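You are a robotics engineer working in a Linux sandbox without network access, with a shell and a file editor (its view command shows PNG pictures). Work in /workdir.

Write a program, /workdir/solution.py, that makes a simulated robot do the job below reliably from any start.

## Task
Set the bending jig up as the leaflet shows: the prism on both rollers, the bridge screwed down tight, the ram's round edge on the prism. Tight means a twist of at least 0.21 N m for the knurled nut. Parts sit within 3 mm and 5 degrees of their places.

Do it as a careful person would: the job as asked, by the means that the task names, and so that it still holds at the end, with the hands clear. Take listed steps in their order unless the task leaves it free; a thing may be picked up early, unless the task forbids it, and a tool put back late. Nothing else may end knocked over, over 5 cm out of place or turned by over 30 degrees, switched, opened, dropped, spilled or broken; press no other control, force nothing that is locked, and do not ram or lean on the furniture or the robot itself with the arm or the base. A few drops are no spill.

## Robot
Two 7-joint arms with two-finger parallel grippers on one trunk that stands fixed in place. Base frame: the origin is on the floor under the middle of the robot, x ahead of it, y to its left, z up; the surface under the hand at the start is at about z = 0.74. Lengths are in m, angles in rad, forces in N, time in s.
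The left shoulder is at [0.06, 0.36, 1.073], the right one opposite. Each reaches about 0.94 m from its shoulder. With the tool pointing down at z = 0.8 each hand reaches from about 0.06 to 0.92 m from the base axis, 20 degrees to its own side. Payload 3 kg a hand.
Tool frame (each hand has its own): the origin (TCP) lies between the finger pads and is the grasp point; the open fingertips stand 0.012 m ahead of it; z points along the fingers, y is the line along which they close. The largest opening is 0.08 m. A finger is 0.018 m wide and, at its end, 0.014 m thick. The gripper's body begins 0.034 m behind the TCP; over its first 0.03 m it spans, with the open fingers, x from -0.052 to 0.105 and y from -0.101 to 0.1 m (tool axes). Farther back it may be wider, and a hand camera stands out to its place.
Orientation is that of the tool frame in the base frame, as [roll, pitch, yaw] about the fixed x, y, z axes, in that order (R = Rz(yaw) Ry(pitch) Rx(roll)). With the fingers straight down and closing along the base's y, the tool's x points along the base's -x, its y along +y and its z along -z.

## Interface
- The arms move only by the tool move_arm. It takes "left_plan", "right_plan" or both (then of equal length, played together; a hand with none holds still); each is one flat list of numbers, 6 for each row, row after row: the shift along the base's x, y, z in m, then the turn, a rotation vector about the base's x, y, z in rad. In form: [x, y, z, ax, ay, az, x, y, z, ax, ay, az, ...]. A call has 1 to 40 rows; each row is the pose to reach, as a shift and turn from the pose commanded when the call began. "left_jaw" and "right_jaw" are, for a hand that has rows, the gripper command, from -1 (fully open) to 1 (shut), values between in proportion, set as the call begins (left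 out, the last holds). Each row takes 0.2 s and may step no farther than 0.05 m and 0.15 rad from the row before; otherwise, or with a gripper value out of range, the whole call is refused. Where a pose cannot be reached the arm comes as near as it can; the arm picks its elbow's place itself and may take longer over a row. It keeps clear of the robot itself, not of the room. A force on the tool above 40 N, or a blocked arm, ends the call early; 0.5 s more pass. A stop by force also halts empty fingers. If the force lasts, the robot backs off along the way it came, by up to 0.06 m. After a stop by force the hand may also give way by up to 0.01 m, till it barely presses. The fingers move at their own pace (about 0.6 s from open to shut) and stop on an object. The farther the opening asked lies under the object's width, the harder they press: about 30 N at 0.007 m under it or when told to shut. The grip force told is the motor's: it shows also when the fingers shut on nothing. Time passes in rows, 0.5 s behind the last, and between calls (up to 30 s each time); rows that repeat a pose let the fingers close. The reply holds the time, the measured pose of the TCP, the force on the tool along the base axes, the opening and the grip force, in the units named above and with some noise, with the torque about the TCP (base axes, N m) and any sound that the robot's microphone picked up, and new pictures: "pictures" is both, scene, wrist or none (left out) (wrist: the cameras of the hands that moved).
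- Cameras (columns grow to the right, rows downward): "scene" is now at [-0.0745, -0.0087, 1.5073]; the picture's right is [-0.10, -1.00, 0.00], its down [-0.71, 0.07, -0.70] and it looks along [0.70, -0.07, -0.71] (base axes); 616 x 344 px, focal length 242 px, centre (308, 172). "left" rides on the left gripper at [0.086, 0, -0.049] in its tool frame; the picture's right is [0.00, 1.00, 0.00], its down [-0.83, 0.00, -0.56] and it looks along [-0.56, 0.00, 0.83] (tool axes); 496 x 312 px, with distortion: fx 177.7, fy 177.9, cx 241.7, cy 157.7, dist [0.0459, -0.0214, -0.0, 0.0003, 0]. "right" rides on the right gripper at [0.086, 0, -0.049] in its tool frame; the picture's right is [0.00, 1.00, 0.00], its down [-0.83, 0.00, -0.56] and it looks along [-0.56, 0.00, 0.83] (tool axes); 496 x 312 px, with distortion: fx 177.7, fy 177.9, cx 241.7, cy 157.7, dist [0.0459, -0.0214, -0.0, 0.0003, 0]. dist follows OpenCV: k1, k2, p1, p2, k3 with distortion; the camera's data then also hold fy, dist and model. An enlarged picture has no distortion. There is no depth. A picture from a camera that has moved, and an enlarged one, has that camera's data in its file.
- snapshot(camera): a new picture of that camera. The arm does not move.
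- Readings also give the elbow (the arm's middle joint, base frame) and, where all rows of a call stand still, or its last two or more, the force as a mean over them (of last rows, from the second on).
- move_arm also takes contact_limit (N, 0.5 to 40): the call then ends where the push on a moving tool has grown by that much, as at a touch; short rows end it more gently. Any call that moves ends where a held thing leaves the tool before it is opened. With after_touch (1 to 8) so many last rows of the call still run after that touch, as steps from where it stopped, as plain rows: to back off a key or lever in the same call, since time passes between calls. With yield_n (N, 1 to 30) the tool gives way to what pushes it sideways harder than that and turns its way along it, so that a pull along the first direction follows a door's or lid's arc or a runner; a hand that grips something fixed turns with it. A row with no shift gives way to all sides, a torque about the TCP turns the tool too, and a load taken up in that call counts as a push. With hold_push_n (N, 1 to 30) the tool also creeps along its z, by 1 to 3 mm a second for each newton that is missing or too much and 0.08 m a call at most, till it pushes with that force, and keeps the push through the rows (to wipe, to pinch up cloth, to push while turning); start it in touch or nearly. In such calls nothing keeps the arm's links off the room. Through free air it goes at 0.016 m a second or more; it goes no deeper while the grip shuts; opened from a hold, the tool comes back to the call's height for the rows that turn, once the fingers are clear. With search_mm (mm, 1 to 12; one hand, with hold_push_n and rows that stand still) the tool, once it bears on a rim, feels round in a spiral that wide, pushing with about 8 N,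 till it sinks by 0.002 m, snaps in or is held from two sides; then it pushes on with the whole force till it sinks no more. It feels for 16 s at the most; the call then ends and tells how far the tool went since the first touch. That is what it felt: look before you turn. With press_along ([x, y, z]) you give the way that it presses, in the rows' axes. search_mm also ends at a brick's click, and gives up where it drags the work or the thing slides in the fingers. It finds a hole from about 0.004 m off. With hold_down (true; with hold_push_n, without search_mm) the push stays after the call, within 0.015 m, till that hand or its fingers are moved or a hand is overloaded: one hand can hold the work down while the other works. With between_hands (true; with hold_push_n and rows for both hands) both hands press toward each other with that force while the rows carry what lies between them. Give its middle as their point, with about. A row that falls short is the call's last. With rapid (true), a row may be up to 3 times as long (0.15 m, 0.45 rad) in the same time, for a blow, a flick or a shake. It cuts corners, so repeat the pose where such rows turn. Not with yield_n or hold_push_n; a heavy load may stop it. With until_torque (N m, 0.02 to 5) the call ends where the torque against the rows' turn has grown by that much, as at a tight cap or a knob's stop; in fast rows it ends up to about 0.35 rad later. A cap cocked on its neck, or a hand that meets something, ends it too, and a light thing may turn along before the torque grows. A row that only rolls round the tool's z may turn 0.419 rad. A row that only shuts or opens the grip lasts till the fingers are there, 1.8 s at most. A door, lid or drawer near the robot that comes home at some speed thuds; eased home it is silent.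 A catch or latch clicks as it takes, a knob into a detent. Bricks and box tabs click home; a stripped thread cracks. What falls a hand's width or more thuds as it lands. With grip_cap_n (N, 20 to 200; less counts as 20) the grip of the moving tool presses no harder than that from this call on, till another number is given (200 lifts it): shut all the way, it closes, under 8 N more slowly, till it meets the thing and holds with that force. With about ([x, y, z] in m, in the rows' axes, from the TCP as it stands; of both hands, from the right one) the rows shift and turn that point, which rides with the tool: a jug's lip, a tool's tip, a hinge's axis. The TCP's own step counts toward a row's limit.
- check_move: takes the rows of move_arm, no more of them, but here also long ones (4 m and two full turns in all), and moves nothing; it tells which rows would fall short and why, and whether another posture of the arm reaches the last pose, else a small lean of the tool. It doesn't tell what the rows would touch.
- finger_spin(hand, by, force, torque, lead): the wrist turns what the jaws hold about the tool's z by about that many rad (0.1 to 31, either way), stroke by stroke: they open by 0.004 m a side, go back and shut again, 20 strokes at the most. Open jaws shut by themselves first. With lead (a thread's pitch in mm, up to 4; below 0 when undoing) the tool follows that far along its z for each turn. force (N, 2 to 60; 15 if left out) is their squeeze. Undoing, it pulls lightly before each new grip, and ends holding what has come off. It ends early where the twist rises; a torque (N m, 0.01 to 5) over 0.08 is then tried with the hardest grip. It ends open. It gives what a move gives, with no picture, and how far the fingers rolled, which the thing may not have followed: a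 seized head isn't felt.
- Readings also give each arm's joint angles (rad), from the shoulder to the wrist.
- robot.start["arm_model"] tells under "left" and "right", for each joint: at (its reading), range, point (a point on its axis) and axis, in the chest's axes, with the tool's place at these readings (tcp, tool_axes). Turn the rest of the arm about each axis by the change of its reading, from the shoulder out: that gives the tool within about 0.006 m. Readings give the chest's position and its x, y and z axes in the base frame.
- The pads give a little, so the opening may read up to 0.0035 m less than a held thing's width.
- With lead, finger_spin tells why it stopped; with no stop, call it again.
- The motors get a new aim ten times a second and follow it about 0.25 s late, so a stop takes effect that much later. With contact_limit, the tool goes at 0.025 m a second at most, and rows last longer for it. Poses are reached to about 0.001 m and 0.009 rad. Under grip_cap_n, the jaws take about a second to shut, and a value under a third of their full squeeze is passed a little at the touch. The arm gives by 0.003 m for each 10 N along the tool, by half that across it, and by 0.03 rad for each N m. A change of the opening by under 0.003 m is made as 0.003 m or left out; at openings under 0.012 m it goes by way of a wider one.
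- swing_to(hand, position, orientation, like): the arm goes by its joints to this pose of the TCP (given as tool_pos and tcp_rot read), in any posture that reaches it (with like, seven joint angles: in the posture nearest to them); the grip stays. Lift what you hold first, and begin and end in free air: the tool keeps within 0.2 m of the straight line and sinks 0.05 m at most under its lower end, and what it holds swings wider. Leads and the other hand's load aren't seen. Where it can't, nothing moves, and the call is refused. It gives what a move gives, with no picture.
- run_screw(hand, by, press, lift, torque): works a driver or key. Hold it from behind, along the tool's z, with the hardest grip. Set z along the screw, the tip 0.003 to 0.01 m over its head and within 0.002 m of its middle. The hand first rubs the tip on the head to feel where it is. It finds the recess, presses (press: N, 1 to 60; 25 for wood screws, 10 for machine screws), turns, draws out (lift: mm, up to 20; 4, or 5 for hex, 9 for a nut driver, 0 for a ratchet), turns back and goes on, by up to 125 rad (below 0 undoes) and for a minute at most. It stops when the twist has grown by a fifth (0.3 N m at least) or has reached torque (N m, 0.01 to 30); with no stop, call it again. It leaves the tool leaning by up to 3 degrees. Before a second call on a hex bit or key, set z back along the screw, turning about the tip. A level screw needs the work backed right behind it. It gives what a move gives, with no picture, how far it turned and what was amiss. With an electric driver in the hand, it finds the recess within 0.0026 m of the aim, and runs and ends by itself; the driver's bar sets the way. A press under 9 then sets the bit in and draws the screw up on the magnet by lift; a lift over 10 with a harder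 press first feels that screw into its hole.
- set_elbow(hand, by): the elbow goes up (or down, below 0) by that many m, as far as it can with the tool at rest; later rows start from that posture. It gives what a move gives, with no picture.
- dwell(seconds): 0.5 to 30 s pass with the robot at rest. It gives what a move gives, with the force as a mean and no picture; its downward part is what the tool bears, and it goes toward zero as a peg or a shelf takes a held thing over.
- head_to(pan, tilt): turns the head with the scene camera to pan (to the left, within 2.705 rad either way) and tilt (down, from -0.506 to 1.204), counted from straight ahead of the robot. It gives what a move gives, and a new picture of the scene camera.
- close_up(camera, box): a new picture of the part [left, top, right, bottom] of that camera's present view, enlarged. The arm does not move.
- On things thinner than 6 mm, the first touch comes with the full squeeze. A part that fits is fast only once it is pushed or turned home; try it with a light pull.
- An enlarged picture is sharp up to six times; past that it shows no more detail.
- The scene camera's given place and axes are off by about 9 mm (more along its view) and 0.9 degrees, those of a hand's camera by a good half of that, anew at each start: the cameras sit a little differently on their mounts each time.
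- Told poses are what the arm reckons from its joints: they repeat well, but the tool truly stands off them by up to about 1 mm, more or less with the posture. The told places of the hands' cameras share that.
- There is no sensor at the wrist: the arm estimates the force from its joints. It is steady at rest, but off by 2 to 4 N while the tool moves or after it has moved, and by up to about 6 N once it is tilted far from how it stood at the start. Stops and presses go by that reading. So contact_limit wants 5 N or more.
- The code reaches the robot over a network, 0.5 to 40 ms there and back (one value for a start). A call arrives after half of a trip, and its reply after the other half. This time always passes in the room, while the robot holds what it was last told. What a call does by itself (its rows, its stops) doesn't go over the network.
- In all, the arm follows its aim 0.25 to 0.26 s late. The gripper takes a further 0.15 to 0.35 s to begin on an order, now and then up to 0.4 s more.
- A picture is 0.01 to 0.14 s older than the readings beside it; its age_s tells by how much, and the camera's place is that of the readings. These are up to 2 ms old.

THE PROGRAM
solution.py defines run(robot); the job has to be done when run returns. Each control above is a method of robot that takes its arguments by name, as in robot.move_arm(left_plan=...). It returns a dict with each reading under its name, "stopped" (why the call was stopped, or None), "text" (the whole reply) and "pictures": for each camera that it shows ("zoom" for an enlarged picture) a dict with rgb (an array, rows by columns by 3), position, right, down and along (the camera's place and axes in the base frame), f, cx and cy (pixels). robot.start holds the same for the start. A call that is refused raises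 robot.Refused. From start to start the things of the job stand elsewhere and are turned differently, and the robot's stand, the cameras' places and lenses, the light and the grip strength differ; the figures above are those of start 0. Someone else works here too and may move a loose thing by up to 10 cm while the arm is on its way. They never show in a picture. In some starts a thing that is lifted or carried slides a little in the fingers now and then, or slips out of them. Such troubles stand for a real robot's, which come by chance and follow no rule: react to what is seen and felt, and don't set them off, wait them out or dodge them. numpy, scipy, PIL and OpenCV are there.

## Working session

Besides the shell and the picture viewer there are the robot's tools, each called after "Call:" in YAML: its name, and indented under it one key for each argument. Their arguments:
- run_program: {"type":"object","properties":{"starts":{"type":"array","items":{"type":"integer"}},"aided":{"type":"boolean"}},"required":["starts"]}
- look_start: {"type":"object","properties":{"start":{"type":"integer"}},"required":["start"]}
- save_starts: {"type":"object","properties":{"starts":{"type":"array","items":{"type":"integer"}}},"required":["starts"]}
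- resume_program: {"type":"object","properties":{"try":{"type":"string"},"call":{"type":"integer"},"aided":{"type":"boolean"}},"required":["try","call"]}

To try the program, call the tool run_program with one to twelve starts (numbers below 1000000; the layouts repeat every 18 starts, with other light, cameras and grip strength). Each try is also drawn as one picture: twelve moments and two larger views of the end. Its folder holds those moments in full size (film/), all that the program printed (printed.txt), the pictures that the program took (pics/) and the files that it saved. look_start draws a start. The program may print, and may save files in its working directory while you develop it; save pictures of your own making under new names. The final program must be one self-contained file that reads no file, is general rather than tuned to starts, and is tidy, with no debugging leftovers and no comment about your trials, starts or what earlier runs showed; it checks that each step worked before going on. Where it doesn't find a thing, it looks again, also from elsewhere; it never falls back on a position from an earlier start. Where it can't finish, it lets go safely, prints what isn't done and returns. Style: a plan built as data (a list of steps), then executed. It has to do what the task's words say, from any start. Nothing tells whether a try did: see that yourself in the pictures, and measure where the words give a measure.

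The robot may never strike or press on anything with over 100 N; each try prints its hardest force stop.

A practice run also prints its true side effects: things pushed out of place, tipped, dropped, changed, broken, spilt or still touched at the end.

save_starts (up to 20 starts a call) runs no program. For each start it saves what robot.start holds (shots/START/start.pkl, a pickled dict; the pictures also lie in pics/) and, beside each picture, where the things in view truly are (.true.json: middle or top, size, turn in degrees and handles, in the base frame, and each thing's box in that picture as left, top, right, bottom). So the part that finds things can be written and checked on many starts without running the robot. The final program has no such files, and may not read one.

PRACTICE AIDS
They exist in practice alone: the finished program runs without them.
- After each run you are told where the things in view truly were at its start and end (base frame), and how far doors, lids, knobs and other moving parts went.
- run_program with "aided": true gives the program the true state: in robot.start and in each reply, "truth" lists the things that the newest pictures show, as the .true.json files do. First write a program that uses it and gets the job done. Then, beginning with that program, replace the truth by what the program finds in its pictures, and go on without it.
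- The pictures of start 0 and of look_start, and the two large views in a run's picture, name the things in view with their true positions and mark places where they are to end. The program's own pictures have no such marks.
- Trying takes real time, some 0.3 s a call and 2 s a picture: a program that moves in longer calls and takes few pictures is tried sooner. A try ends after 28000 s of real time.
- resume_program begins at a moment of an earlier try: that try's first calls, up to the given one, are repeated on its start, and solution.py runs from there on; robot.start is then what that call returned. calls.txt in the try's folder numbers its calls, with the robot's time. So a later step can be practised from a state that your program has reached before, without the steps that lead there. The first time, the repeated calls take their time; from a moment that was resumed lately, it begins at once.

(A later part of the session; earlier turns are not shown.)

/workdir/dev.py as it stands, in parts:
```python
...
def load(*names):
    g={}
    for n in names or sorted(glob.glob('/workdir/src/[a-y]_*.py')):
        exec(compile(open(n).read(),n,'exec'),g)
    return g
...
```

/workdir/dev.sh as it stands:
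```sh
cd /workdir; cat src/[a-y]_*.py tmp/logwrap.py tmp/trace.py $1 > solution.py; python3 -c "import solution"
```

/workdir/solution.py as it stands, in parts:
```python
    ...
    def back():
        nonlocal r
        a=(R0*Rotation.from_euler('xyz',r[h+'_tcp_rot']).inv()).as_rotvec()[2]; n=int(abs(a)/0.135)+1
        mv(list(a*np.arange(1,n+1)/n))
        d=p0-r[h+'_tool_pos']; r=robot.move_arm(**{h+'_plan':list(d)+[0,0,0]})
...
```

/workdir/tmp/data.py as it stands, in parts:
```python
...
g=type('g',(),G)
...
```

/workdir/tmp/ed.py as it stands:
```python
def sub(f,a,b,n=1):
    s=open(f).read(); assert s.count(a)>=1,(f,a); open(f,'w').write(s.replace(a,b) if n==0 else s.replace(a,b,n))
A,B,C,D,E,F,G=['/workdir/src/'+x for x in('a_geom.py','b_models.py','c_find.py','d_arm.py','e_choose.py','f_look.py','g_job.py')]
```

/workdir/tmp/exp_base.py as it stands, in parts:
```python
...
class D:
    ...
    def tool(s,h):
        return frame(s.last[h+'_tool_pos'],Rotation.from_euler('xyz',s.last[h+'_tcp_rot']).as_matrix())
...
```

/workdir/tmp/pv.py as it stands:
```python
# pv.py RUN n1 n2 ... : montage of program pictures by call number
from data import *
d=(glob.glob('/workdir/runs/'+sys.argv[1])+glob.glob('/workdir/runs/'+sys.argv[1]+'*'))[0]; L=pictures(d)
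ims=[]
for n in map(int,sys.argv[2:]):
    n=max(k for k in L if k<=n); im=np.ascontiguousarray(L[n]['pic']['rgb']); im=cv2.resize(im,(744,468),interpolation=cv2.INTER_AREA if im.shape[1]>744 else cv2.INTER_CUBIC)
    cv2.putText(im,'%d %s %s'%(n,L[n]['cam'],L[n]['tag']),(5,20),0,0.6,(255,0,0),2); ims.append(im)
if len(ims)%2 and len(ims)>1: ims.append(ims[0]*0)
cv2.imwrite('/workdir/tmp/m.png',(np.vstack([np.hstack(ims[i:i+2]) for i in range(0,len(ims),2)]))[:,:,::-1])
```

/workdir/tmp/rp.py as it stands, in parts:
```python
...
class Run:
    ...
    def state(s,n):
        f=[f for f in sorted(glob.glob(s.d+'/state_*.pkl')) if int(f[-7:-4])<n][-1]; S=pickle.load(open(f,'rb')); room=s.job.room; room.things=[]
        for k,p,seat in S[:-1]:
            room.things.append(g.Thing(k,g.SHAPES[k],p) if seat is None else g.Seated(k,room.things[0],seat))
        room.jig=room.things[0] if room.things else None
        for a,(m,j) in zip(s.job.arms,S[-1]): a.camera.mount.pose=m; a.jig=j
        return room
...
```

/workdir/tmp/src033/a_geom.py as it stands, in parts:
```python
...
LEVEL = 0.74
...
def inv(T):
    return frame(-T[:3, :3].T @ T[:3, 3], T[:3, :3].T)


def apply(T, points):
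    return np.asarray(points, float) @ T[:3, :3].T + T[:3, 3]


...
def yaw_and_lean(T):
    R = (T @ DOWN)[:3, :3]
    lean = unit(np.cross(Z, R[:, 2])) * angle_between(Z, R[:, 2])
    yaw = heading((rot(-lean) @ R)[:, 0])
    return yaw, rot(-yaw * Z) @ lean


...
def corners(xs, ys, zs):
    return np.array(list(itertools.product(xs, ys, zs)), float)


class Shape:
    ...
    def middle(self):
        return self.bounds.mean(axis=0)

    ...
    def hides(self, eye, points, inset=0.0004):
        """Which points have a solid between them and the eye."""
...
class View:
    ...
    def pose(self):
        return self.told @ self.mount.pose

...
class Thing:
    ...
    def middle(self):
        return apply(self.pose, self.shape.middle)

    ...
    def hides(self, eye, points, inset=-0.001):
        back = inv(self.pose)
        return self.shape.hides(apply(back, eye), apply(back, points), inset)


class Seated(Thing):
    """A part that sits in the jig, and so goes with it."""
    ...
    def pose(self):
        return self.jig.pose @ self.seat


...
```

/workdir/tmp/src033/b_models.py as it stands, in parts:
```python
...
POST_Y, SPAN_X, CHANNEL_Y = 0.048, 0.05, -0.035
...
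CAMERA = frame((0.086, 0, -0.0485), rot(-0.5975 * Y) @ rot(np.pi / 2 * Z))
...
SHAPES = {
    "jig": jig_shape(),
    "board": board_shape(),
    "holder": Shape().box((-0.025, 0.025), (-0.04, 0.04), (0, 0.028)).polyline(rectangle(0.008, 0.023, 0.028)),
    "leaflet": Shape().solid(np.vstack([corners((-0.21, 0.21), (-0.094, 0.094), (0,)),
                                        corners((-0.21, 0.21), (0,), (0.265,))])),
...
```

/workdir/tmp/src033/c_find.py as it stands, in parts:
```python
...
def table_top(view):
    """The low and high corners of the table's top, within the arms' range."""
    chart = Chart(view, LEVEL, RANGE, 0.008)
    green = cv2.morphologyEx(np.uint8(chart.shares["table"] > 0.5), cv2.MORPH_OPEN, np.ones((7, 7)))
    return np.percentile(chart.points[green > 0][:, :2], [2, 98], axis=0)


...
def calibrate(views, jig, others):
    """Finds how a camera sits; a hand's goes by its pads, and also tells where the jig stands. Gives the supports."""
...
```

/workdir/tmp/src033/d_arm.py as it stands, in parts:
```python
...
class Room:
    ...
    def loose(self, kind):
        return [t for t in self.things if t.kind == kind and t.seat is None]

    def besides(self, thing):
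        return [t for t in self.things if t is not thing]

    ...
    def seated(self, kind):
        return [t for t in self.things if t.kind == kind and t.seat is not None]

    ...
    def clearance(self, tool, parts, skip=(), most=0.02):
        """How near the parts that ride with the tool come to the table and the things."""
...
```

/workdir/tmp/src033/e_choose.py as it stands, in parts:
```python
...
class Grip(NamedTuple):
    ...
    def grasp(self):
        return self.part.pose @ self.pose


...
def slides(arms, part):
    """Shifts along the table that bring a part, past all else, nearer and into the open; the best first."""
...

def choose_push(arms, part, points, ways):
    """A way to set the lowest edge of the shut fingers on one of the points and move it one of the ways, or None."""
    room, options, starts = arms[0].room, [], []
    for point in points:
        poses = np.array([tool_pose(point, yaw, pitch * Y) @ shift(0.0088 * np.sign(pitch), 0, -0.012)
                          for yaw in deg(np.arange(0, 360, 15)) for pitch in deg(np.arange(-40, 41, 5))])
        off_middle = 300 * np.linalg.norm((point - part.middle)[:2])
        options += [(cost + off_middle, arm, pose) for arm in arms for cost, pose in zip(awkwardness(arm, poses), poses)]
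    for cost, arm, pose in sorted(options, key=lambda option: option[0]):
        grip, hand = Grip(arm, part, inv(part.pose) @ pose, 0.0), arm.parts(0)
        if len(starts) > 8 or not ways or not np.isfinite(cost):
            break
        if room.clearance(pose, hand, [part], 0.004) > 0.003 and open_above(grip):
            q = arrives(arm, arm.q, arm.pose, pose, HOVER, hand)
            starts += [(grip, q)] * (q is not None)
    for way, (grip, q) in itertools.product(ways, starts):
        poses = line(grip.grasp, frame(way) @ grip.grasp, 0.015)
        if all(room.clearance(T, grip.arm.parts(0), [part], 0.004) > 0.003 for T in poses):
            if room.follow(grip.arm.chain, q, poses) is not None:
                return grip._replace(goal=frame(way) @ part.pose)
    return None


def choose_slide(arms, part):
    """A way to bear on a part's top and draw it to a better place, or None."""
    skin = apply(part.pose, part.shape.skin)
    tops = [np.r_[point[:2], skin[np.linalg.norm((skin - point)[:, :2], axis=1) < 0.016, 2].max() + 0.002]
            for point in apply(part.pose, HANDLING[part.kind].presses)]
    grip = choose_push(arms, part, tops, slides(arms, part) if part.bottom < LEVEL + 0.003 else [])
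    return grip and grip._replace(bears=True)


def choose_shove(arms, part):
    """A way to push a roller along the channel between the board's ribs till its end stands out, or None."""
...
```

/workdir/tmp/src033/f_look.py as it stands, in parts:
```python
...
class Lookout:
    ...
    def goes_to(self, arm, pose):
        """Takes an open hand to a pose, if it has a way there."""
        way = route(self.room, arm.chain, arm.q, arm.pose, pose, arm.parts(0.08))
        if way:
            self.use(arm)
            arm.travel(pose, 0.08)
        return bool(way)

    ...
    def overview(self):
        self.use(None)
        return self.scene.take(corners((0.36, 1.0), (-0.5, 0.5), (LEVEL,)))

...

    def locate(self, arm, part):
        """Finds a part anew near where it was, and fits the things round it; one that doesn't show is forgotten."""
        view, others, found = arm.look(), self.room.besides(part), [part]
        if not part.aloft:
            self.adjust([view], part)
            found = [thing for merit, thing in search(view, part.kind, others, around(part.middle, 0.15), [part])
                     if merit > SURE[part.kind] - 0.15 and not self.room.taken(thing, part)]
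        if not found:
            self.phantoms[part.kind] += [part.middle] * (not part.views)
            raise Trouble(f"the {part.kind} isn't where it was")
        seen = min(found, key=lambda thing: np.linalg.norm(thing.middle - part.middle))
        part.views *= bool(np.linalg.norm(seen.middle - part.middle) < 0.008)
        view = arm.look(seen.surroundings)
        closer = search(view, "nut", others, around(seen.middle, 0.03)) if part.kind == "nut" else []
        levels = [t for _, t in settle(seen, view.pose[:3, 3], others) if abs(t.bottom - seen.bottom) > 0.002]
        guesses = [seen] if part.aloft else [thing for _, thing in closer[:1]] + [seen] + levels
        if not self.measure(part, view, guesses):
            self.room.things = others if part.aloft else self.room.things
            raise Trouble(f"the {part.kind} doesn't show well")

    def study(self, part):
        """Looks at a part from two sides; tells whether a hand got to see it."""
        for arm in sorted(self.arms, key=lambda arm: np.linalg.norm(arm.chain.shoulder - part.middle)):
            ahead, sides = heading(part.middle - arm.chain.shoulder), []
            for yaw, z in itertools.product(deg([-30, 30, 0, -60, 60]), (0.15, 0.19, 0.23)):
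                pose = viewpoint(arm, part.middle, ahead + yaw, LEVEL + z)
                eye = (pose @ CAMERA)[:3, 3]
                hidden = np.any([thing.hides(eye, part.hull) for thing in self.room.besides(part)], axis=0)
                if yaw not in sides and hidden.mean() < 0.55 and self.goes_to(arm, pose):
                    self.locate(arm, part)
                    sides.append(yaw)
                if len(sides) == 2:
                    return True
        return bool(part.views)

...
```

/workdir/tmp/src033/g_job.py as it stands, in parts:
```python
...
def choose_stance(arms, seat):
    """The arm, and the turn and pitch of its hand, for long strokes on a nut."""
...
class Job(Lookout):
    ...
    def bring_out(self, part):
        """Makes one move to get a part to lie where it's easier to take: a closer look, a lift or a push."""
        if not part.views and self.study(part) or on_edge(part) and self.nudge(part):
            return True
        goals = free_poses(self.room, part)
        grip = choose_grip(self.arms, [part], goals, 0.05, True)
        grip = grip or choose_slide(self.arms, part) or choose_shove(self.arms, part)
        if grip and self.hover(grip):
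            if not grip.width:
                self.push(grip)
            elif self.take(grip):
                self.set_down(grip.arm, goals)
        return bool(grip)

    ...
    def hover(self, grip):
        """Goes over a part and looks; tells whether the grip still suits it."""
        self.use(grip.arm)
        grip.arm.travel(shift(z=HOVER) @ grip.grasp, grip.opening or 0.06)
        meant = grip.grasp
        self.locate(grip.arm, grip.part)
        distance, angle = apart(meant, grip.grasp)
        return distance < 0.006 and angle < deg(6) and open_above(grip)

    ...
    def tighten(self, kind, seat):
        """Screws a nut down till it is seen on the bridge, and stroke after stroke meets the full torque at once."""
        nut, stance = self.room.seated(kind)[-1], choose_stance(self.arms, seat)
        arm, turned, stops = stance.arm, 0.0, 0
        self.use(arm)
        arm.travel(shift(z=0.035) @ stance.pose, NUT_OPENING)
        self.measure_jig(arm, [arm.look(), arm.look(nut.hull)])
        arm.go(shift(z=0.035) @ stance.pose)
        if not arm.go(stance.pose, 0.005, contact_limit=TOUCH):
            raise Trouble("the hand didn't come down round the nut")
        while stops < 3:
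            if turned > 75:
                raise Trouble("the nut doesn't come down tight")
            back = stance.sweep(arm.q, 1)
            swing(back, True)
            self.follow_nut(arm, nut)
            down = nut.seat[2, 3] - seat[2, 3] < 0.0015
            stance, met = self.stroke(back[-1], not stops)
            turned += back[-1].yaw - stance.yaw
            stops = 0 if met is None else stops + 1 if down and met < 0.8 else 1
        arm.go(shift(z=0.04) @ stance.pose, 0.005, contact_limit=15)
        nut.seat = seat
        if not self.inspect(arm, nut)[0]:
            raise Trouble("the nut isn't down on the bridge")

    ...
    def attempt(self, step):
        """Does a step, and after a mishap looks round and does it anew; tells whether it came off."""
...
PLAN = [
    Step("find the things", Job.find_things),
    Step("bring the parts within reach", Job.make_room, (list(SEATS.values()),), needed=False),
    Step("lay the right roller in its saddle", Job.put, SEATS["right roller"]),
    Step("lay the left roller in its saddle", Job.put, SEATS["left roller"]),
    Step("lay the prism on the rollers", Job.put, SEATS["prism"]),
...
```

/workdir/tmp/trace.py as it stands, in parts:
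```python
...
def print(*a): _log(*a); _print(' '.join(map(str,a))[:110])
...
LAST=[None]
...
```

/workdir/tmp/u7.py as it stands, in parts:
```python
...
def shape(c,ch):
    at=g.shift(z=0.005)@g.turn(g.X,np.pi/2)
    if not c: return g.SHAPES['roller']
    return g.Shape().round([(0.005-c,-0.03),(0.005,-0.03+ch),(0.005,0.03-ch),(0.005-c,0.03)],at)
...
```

```bash
cd /workdir/tmp; cat > e1.py <<'E'
from ed import *
sub(E,'''    grip = choose_push(arms, part, tops, slides(arms, part) if part.bottom < LEVEL + 0.003 else [])
    return grip and grip._replace(bears=True)
''','''    flat = part.bottom < LEVEL + (0.021 if on_plate(arms[0].room, part) else 0.003)
    grip = choose_push(arms, part, tops, slides(arms, part) if flat else [])
    return grip and grip._replace(bears=True)


def on_plate(room, part):
    return (np.abs(apply(inv(room.jig.pose), part.middle)) < (0.095, 0.065, 0.03)).all()


def choose_roll(arms, part):
    """A way to bear on a roller that lies by a saddle on the jig's plate, and roll it toward the middle; or None."""
    room = arms[0].room
    x = apply(inv(room.jig.pose), part.middle)[0]
    if part.kind == "roller" and on_plate(room, part) and 0.015 < abs(x) < SPAN_X:
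        inward = -np.sign(x) * room.jig.pose[:3, 0]
        tops = apply(part.pose, corners((0,), np.linspace(-0.024, 0.024, 5), (0.005,))) + 0.008 * Z
        for ahead in (0, 0.003, 0.006):
            if grip := choose_push(arms, part, tops + ahead * inward, [(0.022 - 2 * ahead) * inward]):
                return grip._replace(bears=True)
    return None
''')
sub(G,'''        grip = grip or choose_slide(self.arms, part) or choose_shove(self.arms, part)
''','''        grip = grip or choose_roll(self.arms, part) or choose_slide(self.arms, part) or choose_shove(self.arms, part)
''')
sub(G,'''        """Screws a nut down till it is seen on the bridge, and stroke after stroke meets the full torque at once."""
        nut, stance = self.room.seated(kind)[-1], choose_stance(self.arms, seat)
        arm, turned, stops = stance.arm, 0.0, 0
''','''        """Screws a nut down till it is seen on the bridge, and stroke after stroke meets the full torque at once.

        A pitched hand feels torque poorly, so it also does that the pads have gone on far past the thread's end.
        """
        nut, stance = self.room.seated(kind)[-1], choose_stance(self.arms, seat)
        arm, turned, near_the_end, stops = stance.arm, 0.0, 0.0, 0
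''')
sub(G,'''        while stops < 3:
''','''        while stops < 3 and near_the_end < 24:
''')
sub(G,'''            down = nut.seat[2, 3] - seat[2, 3] < 0.0015
''','''            height = nut.seat[2, 3] - seat[2, 3]
''')
sub(G,'''            stops = 0 if met is None else stops + 1 if down and met < 0.8 else 1
''','''            near_the_end += (back[-1].yaw - stance.yaw) * (height < 0.0025)
            stops = 0 if met is None else stops + 1 if height < 0.0015 and met < 0.8 else 1
''')
E
python3 e1.py; cat > hack5.py <<'E'

# resume: state file, first step
def _run(robot):
    d='/workdir/runs/RUN'; st=pickle.load(open(d+'/start.pkl','rb'))
    robot.start["arm_model"]=st["arm_model"]; robot.start["pictures"]=st["pictures"]
    job=Job(robot); S=pickle.load(open(d+'/state_STATE.pkl','rb')); room=job.room
    for k,p,seat in S[:-1]: room.things.append(Thing(k,SHAPES[k],p) if seat is None else Seated(k,room.things[0],seat))
    room.jig=room.things[0]
    for a,(m,j) in zip(job.arms,S[-1]): a.camera.mount.pose=m; a.jig=j
    v=job.overview(); calibrate([v],room.jig,[]); room.area=table_top(v)
    for step in PLAN[FIRST:LAST_]:
        if not job.attempt(step): print('FAILED',step.name); break
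E
cat > r.sh <<'E'
# r.sh RUN STATE FIRST LAST [hack]
cd /workdir; sed "s/RUN/$1/; s/STATE/$2/; s/FIRST/$3/; s/LAST_/$4/" tmp/hack5.py > tmp/h5.py; sh dev.sh "tmp/h5.py $5"
E
sh r.sh 034_start144 298 3 4; cat > q1.py <<'E'
from rp import *
R=Run('034_start144'); room=R.state(310); p=room.loose('roller')[0]
import time
for f in (g.choose_roll,g.choose_slide):
    t=time.time(); r=f(R.job.arms,p); print(r and (r.arm.hand,r.grasp[:3,3],np.degrees(g.yaw_and_lean(r.grasp)[0]),np.degrees(g.yaw_and_lean(r.grasp)[1]),(r.goal-p.pose)[:3,3]),time.time()-t)
E
OMP_NUM_THREADS=1 python3 q1.py
```

```text
('right', array([ 0.757942  , -0.04007517,  0.78117929]), np.float64(90.0), array([-1.50405135e-15, -2.00000000e+01,  0.00000000e+00]), array([1.26085637e-05, 9.99999205e-03, 0.00000000e+00])) 3.744232177734375
None 0.2773904800415039
```

```bash
cd /workdir/tmp; cat > e1.py <<'E'
from ed import *
sub(E,'''        tops = apply(part.pose, corners((0,), np.linspace(-0.024, 0.024, 5), (0.005,))) + 0.008 * Z
        for ahead in (0, 0.003, 0.006):
            if grip := choose_push(arms, part, tops + ahead * inward, [(0.022 - 2 * ahead) * inward]):
                return grip._replace(bears=True)
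''','''        tops = apply(part.pose, corners((0,), np.linspace(-0.024, 0.024, 7), (0.005,))) + 0.008 * Z - 0.001 * inward
        if grip := choose_push(arms, part, tops, [0.018 * inward, 0.01 * inward], 0.001):
            return grip._replace(bears=True)
''')
sub(E,'def choose_push(arms, part, points, ways):','def choose_push(arms, part, points, ways, margin=0.003):')
sub(E,'if room.clearance(pose, hand, [part], 0.004) > 0.003 and','if room.clearance(pose, hand, [part], 0.004) > margin and')
sub(E,'[part], 0.004) > 0.003 for T in poses','[part], 0.004) > margin for T in poses')
E
python3 e1.py; OMP_NUM_THREADS=1 python3 q1.py
```

```text
('right', array([ 0.75793318, -0.04465769,  0.780239  ]), np.float64(90.0), array([-8.95285279e-16, -1.00000000e+01,  0.00000000e+00]), array([1.26085637e-05, 9.99999205e-03, 0.00000000e+00])) 0.7125344276428223
None 0.21304917335510254
```

```bash
cd /workdir/tmp; sh r.sh 034_start144 298 3 4
```

```text
(no output)
```

Call:
resume_program:
  try: "034_start144"
  call: 298
  aided: true

```text
start 144: the program ran to its end; ended at 898 s after 111 calls; force stops 0; side effects: none; picture: runs/039_start144/film.png
truly, at the start (base frame, m): support roller middle [0.646, 0.282, 0.761], turned -101.0 degrees; support roller middle [0.635, 0.222, 0.761], turned -101.0 degrees; concrete prism middle [0.63, -0.34, 0.76], turned 69.0 degrees; blue bridge middle [0.751, -0.205, 0.749], turned 106.0 degrees; loading ram middle [0.535, -0.081, 0.75], turned -71.0 degrees; knurled nut middle [0.53, 0.081, 0.747], turned -88.0 degrees; knurled nut middle [0.815, 0.137, 0.747], turned 62.0 degrees; parts board middle [0.675, 0.245, 0.75], turned -101.0 degrees; wooden holder middle [0.793, -0.3, 0.754], turned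 -90.0 degrees; bending jig base middle [0.758, -0.01, 0.81], turned -90.0 degrees
truly, at the end (base frame, m): support roller middle [0.779, -0.045, 0.763], turned -80.0 degrees; support roller middle [0.758, -0.06, 0.78], turned -90.0 degrees; concrete prism middle [0.63, -0.34, 0.76], turned 69.0 degrees; blue bridge middle [0.751, -0.205, 0.749], turned 106.0 degrees; loading ram middle [0.535, -0.081, 0.75], turned -71.0 degrees; knurled nut middle [0.53, 0.081, 0.747], turned -88.0 degrees; knurled nut middle [0.815, 0.137, 0.747], turned 62.0 degrees; bending jig base middle [0.758, -0.01, 0.81], turned -90.0 degrees; leaflet middle [0.997, 0.013, 0.873], turned -104.0 degrees; wooden holder middle [0.793, -0.3, 0.754], turned -90.0 degrees; parts board middle [0.675, 0.245, 0.75], turned -101.0 degrees
lay the left roller in its saddle: the roller doesn't show well
lay the left roller in its saddle: the roller can't be taken where it lies
lay the left roller in its saddle: the roller isn't where it was
lay the left roller in its saddle: the roller can't be taken where it lies
lay the left roller in its saddle: the roller doesn't show well
lay the left roller in its saddle: the roller doesn't show well
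lay the left roller in its saddle: the roller doesn't show well
lay the left roller in its saddle: the roller doesn't show well
FAILED lay the left roller in its saddle
```

```bash
cd /workdir; cat runs/039*/trace.txt | cut -c1-200 | head -70
```

```text
   2  529 calibrate [0.87] mount [0.7, -5.1, -1.4, 1.4, 0.0, 0.1] jig jig [758.5, -9.9, 810.0] yaw -90 tilt 0 err [0.5, 0.1, 0.0] tilt 0 
   2  529 ===== lay the left roller in its saddle
   2  529 choose_grip NONE 
   2  529 study > 
   5  536  measure True [0.86] roller [781.1, -45.3, 760.2] yaw 101 tilt 2 err [2.1, -0.3, -2.8] tilt 90 
   5  536 study done 
   5  536 choose_grip NONE 
   5  536 choose_grip NONE (cpu 8)
   5  536 choose_push right [757.6, -44.2, 780.8] yaw 90 lean 10 by [0.   0.01 0.  ] 
   8  551  measure False [0.0] roller [781.1, -45.3, 760.2] yaw 101 tilt 2 err [2.1, -0.3, -2.8] tilt 90 
lay the left roller in its saddle: the roller doesn't show well
   8  551 recover > 
  11  560  check_jig [0.88] jig [758.5, -9.9, 810.0] yaw -90 tilt 0 err [0.5, 0.1, 0.0] tilt 0 
  16  560  survey 
      board [674.0, 244.7, 750.0] yaw -101 tilt 0 
      holder [792.9, -299.4, 754.0] yaw 90 tilt 0 
      prism [629.5, -340.0, 760.0] yaw 69 tilt 0 err [-0.5, -0.0, 0.0] tilt 0
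      bridge [750.8, -204.6, 749.0] yaw 106 tilt 0 err [-0.2, 0.4, 0.0] tilt 0
      ram [534.5, -80.4, 749.7] yaw -69 tilt 84 err [-0.5, 0.6, -0.3] tilt 84
      nut [529.3, 81.1, 747.5] yaw 0 tilt 0 err [-0.7, 0.1, 0.5] tilt 0
      nut [815.5, 136.9, 747.5] yaw 0 tilt 0 err [0.5, -0.1, 0.5] tilt 0
      roller [781.5, -45.0, 760.2] yaw 101 tilt 2 err [2.5, 0.0, -2.8] tilt 90 (cpu 19)
  16  560 recover done (cpu 22)
  16  560 ===== lay the left roller in its saddle
  16  560 choose_grip NONE 
  16  560 study > 
  16  560 study done 
  16  560 choose_grip NONE (cpu 8)
  16  560 choose_push right [757.9, -43.8, 780.8] yaw 90 lean 10 by [0.   0.01 0.  ] 
  19  598  measure True [1.0] roller [692.4, -69.0, 745.0] yaw 180 tilt 1 err [-65.6, -9.0, -35.0] tilt 90 
  19  598 hover False 
  19  598 choose_grip NONE 
  19  598 choose_grip NONE 
  19  598 choose_push NONE 
  19  598  choose_push NONE 
  19  598  choose_push NONE 
  19  598  choose_push NONE 
  19  598  choose_push NONE 
  19  598 nudge False 
lay the left roller in its saddle: the roller can't be taken where it lies
  19  598 recover > 
  22  610  check_jig [0.87] jig [758.5, -9.9, 810.0] yaw -90 tilt 0 err [0.5, 0.1, 0.0] tilt 0 
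  27  610  survey 
      board [674.1, 245.5, 750.0] yaw -101 tilt 0 
      holder [793.0, -299.3, 754.0] yaw 90 tilt 0 
      prism [630.1, -340.0, 760.0] yaw 69 tilt 0 err [0.1, 0.0, 0.0] tilt 0
      bridge [751.0, -204.6, 749.0] yaw 106 tilt 0 err [0.0, 0.4, 0.0] tilt 0
      ram [534.1, -80.2, 749.7] yaw -70 tilt 84 err [-0.9, 0.8, -0.3] tilt 84
      nut [529.3, 81.0, 747.5] yaw 0 tilt 0 err [-0.7, 0.0, 0.5] tilt 0
      nut [815.4, 137.1, 747.5] yaw 0 tilt 0 err [0.4, 0.1, 0.5] tilt 0
      roller [804.7, -43.5, 745.0] yaw 98 tilt 0 err [25.7, 1.5, -18.0] tilt 90 (cpu 19)
  27  610 recover done (cpu 23)
  27  610 ===== lay the left roller in its saddle
  27  610 choose_grip NONE 
  27  610 study > 
lay the left roller in its saddle: the roller isn't where it was
  29  637 recover > 
  32  642  check_jig [0.87] jig [758.5, -9.9, 810.0] yaw -90 tilt 0 err [0.5, 0.1, 0.0] tilt 0 
  37  642  survey 
      board [674.4, 244.7, 750.0] yaw -101 tilt 0 
      holder [792.9, -299.4, 754.0] yaw 90 tilt 0 
      prism [629.7, -340.0, 760.0] yaw 69 tilt 0 err [-0.3, 0.0, 0.0] tilt 0
      bridge [751.3, -204.6, 749.0] yaw 106 tilt 0 err [0.3, 0.4, 0.0] tilt 0
      ram [534.5, -80.1, 749.7] yaw -69 tilt 84 err [-0.5, 0.9, -0.3] tilt 84
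      nut [529.2, 81.1, 747.5] yaw 0 tilt 0 err [-0.8, 0.1, 0.5] tilt 0
      nut [815.4, 137.1, 747.5] yaw 0 tilt 0 err [0.4, 0.1, 0.5] tilt 0
      roller [786.4, -43.9, 760.8] yaw 99 tilt 0 err [7.4, 1.1, -2.2] tilt 90 (cpu 19)
  37  642 recover done (cpu 22)
  37  642 ===== lay the left roller in its saddle
  37  642 choose_grip NONE 
```

```bash
cd /workdir/tmp; cat > e1.py <<'E'
from ed import *
sub(F,'''    def locate(self, arm, part):
        """Finds a part anew near where it was, and fits the things round it; one that doesn't show is forgotten."""
''','''    def hidden(self, part, tool):
        """The share of a part's upper half that other things hide from the camera, at a pose of the tool."""
        skin = apply(part.pose, part.shape.skin[::5])
        eye, upper = (tool @ CAMERA)[:3, 3], skin[skin[:, 2] > part.middle[2]]
        return np.any([thing.hides(eye, upper) for thing in self.room.besides(part)], axis=0).mean()

    def locate(self, arm, part):
        """Finds a part anew near where it was, and fits the things round it; one that doesn't show is forgotten."""
''')
sub(F,'''                eye = (pose @ CAMERA)[:3, 3]
                hidden = np.any([thing.hides(eye, part.hull) for thing in self.room.besides(part)], axis=0)
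                if yaw not in sides and hidden.mean() < 0.55 and self.goes_to(arm, pose):
''','''                if yaw not in sides and self.hidden(part, pose) < 0.4 and self.goes_to(arm, pose):
''')
sub(G,'''        meant = grip.grasp
        self.locate(grip.arm, grip.part)
''','''        meant = grip.grasp
        if not grip.part.views or self.hidden(grip.part, grip.arm.pose) < 0.5:
            self.locate(grip.arm, grip.part)
''')
sub(G,'''        self.locate(arm, part)

    def carry''','''        if self.hidden(part, arm.pose) < 0.5 or not self.study(part):
            self.locate(arm, part)

    def carry''')
E
python3 e1.py; sh r.sh 034_start144 298 3 4
```

```text
(no output)
```

Call:
resume_program:
  try: "034_start144"
  call: 298
  aided: true

```text
start 144: the program ran to its end; ended at 997 s after 165 calls; force stops 1, the hardest at 52 N; side effects: none; picture: runs/040_start144/film.png
truly, at the start (base frame, m): support roller middle [0.646, 0.282, 0.761], turned -101.0 degrees; support roller middle [0.635, 0.222, 0.761], turned -101.0 degrees; concrete prism middle [0.63, -0.34, 0.76], turned 69.0 degrees; blue bridge middle [0.751, -0.205, 0.749], turned 106.0 degrees; loading ram middle [0.535, -0.081, 0.75], turned -71.0 degrees; knurled nut middle [0.53, 0.081, 0.747], turned -88.0 degrees; knurled nut middle [0.815, 0.137, 0.747], turned 62.0 degrees; parts board middle [0.675, 0.245, 0.75], turned -101.0 degrees; wooden holder middle [0.793, -0.3, 0.754], turned -90.0 degrees; bending jig base middle [0.758, -0.01, 0.81], turned -90.0 degrees
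truly, at the end (base frame, m): support roller middle [0.729, -0.02, 0.763], turned 113.0 degrees; support roller middle [0.749, -0.055, 0.78], turned -83.0 degrees; concrete prism middle [0.63, -0.34, 0.76], turned 69.0 degrees; blue bridge middle [0.751, -0.205, 0.749], turned 106.0 degrees; loading ram middle [0.535, -0.081, 0.75], turned -71.0 degrees; knurled nut middle [0.53, 0.081, 0.747], turned -88.0 degrees; knurled nut middle [0.815, 0.137, 0.747], turned 62.0 degrees; bending jig base middle [0.743, -0.006, 0.81], turned -83.0 degrees; leaflet middle [0.997, 0.013, 0.873], turned -104.0 degrees; wooden holder middle [0.793, -0.3, 0.754], turned -90.0 degrees; parts board middle [0.675, 0.245, 0.75], turned -101.0 degrees
lay the left roller in its saddle: the roller can't be taken where it lies
lay the left roller in its saddle: the roller doesn't show well
lay the left roller in its saddle: the right arm has no clear way
lay the left roller in its saddle: the right arm stopped on its way (stopped in row 27 (right hand): the force
lay the left roller in its saddle: the roller can't be taken where it lies
lay the left roller in its saddle: the roller can't be taken where it lies
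lay the left roller in its saddle: the right arm has no clear way
lay the left roller in its saddle: the roller can't be taken where it lies
FAILED lay the left roller in its saddle
```

```bash
cd /workdir; grep -v "^      " runs/040*/trace.txt | cut -c1-200 | head -50
```

```text
   2  529 calibrate [0.86] mount [0.6, -5.0, -1.3, 1.4, 0.1, 0.2] jig jig [758.5, -9.9, 810.0] yaw -90 tilt 0 err [0.5, 0.1, 0.0] tilt 0 
   2  529 ===== lay the left roller in its saddle
   2  529 choose_grip NONE 
   2  529 study > 
   2  529 study done 
   2  529 choose_grip NONE 
   2  529 choose_push NONE 
   2  529 choose_push NONE 
   2  529  choose_push NONE 
   2  529  choose_push NONE 
   2  529  choose_push NONE 
   2  529  choose_push NONE 
   2  529 nudge False 
lay the left roller in its saddle: the roller can't be taken where it lies
   2  529 recover > 
   3  529  check_jig [0.88] jig [758.5, -9.9, 810.0] yaw -90 tilt 0 err [0.5, 0.1, 0.0] tilt 0 
   9  529  survey 
   9  529 recover done (cpu 21)
   9  529 ===== lay the left roller in its saddle
   9  529 choose_grip NONE 
   9  529 study > 
  12  559  measure True [0.83] roller [781.8, -45.1, 760.7] yaw 101 tilt 0 err [2.8, -0.1, -2.3] tilt 90 
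  15  563  measure True [0.86] roller [781.5, -43.6, 760.8] yaw 100 tilt 0 err [2.5, 1.4, -2.2] tilt 90 
  15  563 study done 
  15  563 choose_grip NONE 
  15  563 choose_grip NONE (cpu 9)
  15  563 choose_push right [757.9, -42.4, 782.1] yaw 90 lean 10 by [0.   0.01 0.  ] 
  16  578 hover True 
  16  578 push > 
   [19 t=585] STOP stopped in row 20 (right hand): the force on the tool changed by as much as was asked; the
  19  585  move False {'contact_limit': 8.0} rows 20 at [758.7, -41.9, 782.5] yaw 90 lean 10 short 8.4 mm 0.01 F [ 1.1 -1.4  3.2] T [ 0.05  0.32 -0.11] q [ 0.3   1.05  0.14  1.21  0.06  0.82 -1.24] 
  20  586  move True {'hold_push_n': 12, 'press_along': [0, 0, -1]} rows 2 at [758.2, -33.0, 776.9] yaw 90 lean 10 short 5.6 mm 0.01 F [ 0.6 -1.   2. ] T [0.1  0.19 0.  ] q [ 0.32  1.08  0.14  1.18  0
  24  589  measure False [0.0] roller [781.4, -33.5, 760.8] yaw 100 tilt 0 err [0.4, 8.5, -2.2] tilt 90 
lay the left roller in its saddle: the roller doesn't show well
  24  589 recover > 
  27  598  check_jig [0.87] jig [758.5, -9.9, 810.0] yaw -90 tilt 0 err [0.5, 0.1, 0.0] tilt 0 
  32  598  survey 
  32  598 recover done (cpu 23)
  32  598 ===== lay the left roller in its saddle
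  32  598 choose_grip NONE 
  32  598 study > 
  35  627  measure True [0.56] roller [783.5, -43.1, 760.9] yaw 105 tilt 0 err [2.5, -1.1, -2.1] tilt 90 
  38  631  measure True [0.88] roller [783.1, -41.4, 761.3] yaw 105 tilt 1 err [2.1, 0.6, -1.7] tilt 90 
  38  631 study done 
  38  631 choose_grip NONE 
  38  631 choose_grip NONE (cpu 9)
  38  631 choose_push right [759.9, -43.4, 782.6] yaw 90 lean 15 by [0.   0.01 0.  ] 
  39  647 hover True 
  39  647 push > 
   [42 t=654] STOP stopped in row 20 (right hand): the force on the tool changed by as much as was asked; the
```

```bash
cd /workdir; grep -v "^      " runs/040*/trace.txt | cut -c1-240 | sed -n 51,125p
```

```text
  42  654  move False {'contact_limit': 8.0} rows 20 at [760.6, -42.9, 783.0] yaw 90 lean 15 short 8.4 mm 0.01 F [2.4 0.1 0.6] T [0.12 0.23 0.08] q [ 0.08  1.1   0.45  1.22 -0.21  0.8  -1.15] 
  43  655  move True {'hold_push_n': 12, 'press_along': [0, 0, -1]} rows 3 at [760.6, -31.4, 782.5] yaw 90 lean 15 short 2.2 mm 0.01 F [-1.3 -1.1 11.3] T [ 0.05  0.08 -0.02] q [ 0.1   1.12  0.45  1.2  -0.22  0.79 -1.14] 
  44  657  move False {} rows 7 at [760.0, -30.6, 845.3] yaw 90 lean 15 short 7.3 mm 0.01 F [ 3.  -1.5  0.1] T [0.19 0.31 0.1 ] q [ 0.08  1.    0.47  1.24 -0.2   0.87 -1.13] 
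  47  658  measure True [0.92] roller [782.6, -30.1, 761.8] yaw 104 tilt 1 err [1.6, 2.9, -1.2] tilt 90 
  47  658 push done 
  47  658 choose_grip NONE 
  47  658 choose_grip NONE (cpu 9)
  47  658 choose_push NONE 
  47  658 choose_push right [782.8, -31.0, 783.9] yaw 105 lean 40 by [-0.04  0.    0.  ] 
  50  679  relax [ 0.36   0.789  0.045  1.206  0.239  1.061 -1.292] wanted [ 0.38  0.79  0.02  1.21  0.26  1.06 -1.3 ] 
  53  686  relax [-0.342 -0.431 -0.03   2.655 -0.016  0.918 -0.36 ] wanted [-0.36 -0.43 -0.01  2.65 -0.01  0.92 -0.37] 
lay the left roller in its saddle: the right arm has no clear way
  53  686 recover > 
  54  686  check_jig [0.87] jig [758.5, -9.9, 810.0] yaw -90 tilt 0 err [0.5, 0.1, 0.0] tilt 0 
  59  686  survey 
  59  686 recover done (cpu 23)
  59  686 ===== lay the left roller in its saddle
  59  686 choose_grip NONE 
  59  686 study > 
  62  716  measure True [0.88] roller [782.8, -33.4, 762.3] yaw 106 tilt 1 err [1.8, -0.4, -0.7] tilt 90 
  65  719  measure True [0.72, 0.77] roller [781.5, -33.0, 764.6] yaw 106 tilt 1 err [0.5, -0.0, 1.6] tilt 90 
  65  719 study done 
  65  719 choose_grip NONE 
  65  719 choose_grip NONE (cpu 9)
  65  719 choose_push NONE 
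  65  719 choose_push right [781.5, -32.7, 786.3] yaw 90 lean 35 by [-0.039  0.01   0.   ] 
  66  735 hover True 
  66  735 push > 
   [69 t=742] STOP stopped in row 20 (right hand): the force on the tool changed by as much as was asked; the
  69  742  move False {'contact_limit': 8.0} rows 20 at [782.0, -32.4, 783.9] yaw 90 lean 35 short 5.6 mm 0.00 F [ 2.2 -0.6  0.7] T [0.05 0.32 0.27] q [-0.17  1.33  0.83  1.15 -0.29  0.74 -1.3 ] 
  70  744  move True {'hold_push_n': 12, 'press_along': [0, 0, -1]} rows 9 at [746.4, -22.5, 783.5] yaw 90 lean 35 short 3.6 mm 0.01 F [ 6.3 -0.4 11.4] T [0.17 0.21 0.22] q [-0.23  1.25  0.83  1.38 -0.3   0.6  -1.25] 
  71  747  move False {} rows 8 at [743.4, -22.6, 846.1] yaw 90 lean 35 short 8.0 mm 0.00 F [ 2.8 -0.9 -0.5] T [0.09 0.29 0.17] q [-0.27  1.13  0.87  1.45 -0.27  0.66 -1.21] 
  74  748  measure True [0.86] roller [763.1, -25.2, 760.9] yaw 97 tilt 1 err [32.1, -5.2, -2.1] tilt 90 
  74  748 push done 
  74  748 choose_grip NONE 
  74  748 choose_grip NONE (cpu 10)
  74  748 choose_push right [768.8, -29.5, 782.2] yaw -30 lean 10 by [0.   0.01 0.  ] 
   [75 t=767] STOP stopped in row 27 (right hand): the force on the tool passed its limit at 52 N (the readin
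  75  767  move False {} rows 27 at [766.4, -26.6, 890.5] yaw -29 lean 12 short 38.5 mm 0.07 F [-1.5 -1.1  4.6] T [ 0.19 -0.06  0.25] q [ 0.42  0.86  0.06  1.28 -0.23  0.86  1.1 ] 
lay the left roller in its saddle: the right arm stopped on its way (stopped in row 27 (right hand): the force on the tool passed its limit at 52 N (the readings are from after the stop); the commanded pose is now the measured one)
  75  767 recover > 
  78  774  check_jig [0.84] jig [743.1, -5.1, 810.0] yaw -83 tilt 0 err [-14.9, 4.9, 0.0] tilt 0 
  88  800  survey 
  88  800 recover done (cpu 22)
  88  800 ===== lay the left roller in its saddle
  88  800 choose_grip NONE 
  88  800 study > 
  92  809  measure True [0.94] roller [730.7, -18.0, 761.4] yaw 113 tilt 2 err [1.7, 2.0, -1.6] tilt 90 
  95  812  measure True [0.96, 0.69] roller [729.7, -19.6, 764.0] yaw 113 tilt 0 err [0.7, 0.4, 1.0] tilt 90 
  95  812 study done 
  95  812 choose_grip NONE 
  95  812 choose_grip NONE (cpu 11)
  95  812 choose_push NONE 
  95  812  choose_push NONE 
  95  812  choose_push NONE 
  95  812  choose_push NONE 
  95  812  choose_push NONE 
  95  812 nudge False 
lay the left roller in its saddle: the roller can't be taken where it lies
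  95  812 recover > 
  98  834  check_jig [0.83] jig [743.1, -5.1, 810.0] yaw -83 tilt 0 err [-14.9, 4.9, 0.0] tilt 0 
 110  862  survey 
 110  862 recover done (cpu 24)
 110  862 ===== lay the left roller in its saddle
 110  862 choose_grip NONE 
 110  862 study > 
 114  871  measure True [0.94] roller [730.5, -18.2, 761.7] yaw 113 tilt 1 err [1.5, 1.8, -1.3] tilt 90 
 117  874  measure True [0.81, 0.61] roller [730.4, -18.7, 762.0] yaw 113 tilt 1 err [1.4, 1.3, -1.0] tilt 90 
 117  874 study done 
 117  874 choose_grip NONE 
 117  874 choose_grip NONE (cpu 12)
 117  874 choose_push NONE 
 117  874  choose_push NONE 
 117  874  choose_push NONE 
 117  874  choose_push NONE 
```

```bash
cd /workdir/tmp; python3 - <<'E'
import pickle,glob
f=open(glob.glob('/workdir/runs/040*')[0]+'/pics.pkl','rb')
while True:
    try: e=pickle.load(f)
    except EOFError: break
    if e['n'] in(24,47,65,73,74,78): print(e['n'],[(t['name'][:7],t['centre'],t['yaw']) for t in e['truth'] if 'jig' in t['name'] or 'roller' in t['name']])
E
OMP_NUM_THREADS=1 python3 pv.py 040_start144 46 47 73 74
```

```text
24 [('support', [0.781, -0.042, 0.763], -74.0), ('support', [0.758, -0.06, 0.78], -90.0), ('bending', [0.758, -0.01, 0.81], -90.0)]
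47 [('support', [0.781, -0.033, 0.763], 106.0), ('support', [0.758, -0.06, 0.78], -90.0), ('bending', [0.758, -0.01, 0.81], -90.0)]
65 [('support', [0.781, -0.033, 0.763], 106.0), ('support', [0.758, -0.06, 0.78], -90.0), ('bending', [0.758, -0.01, 0.81], -90.0)]
73 [('support', [0.731, -0.02, 0.763], 113.0), ('support', [0.75, -0.055, 0.78], -83.0), ('bending', [0.744, -0.005, 0.81], -83.0)]
74 [('support', [0.731, -0.02, 0.763], 113.0), ('support', [0.75, -0.055, 0.78], -83.0), ('bending', [0.744, -0.005, 0.81], -83.0)]
78 [('support', [0.729, -0.02, 0.763], 113.0), ('support', [0.749, -0.055, 0.78], -83.0)]
```

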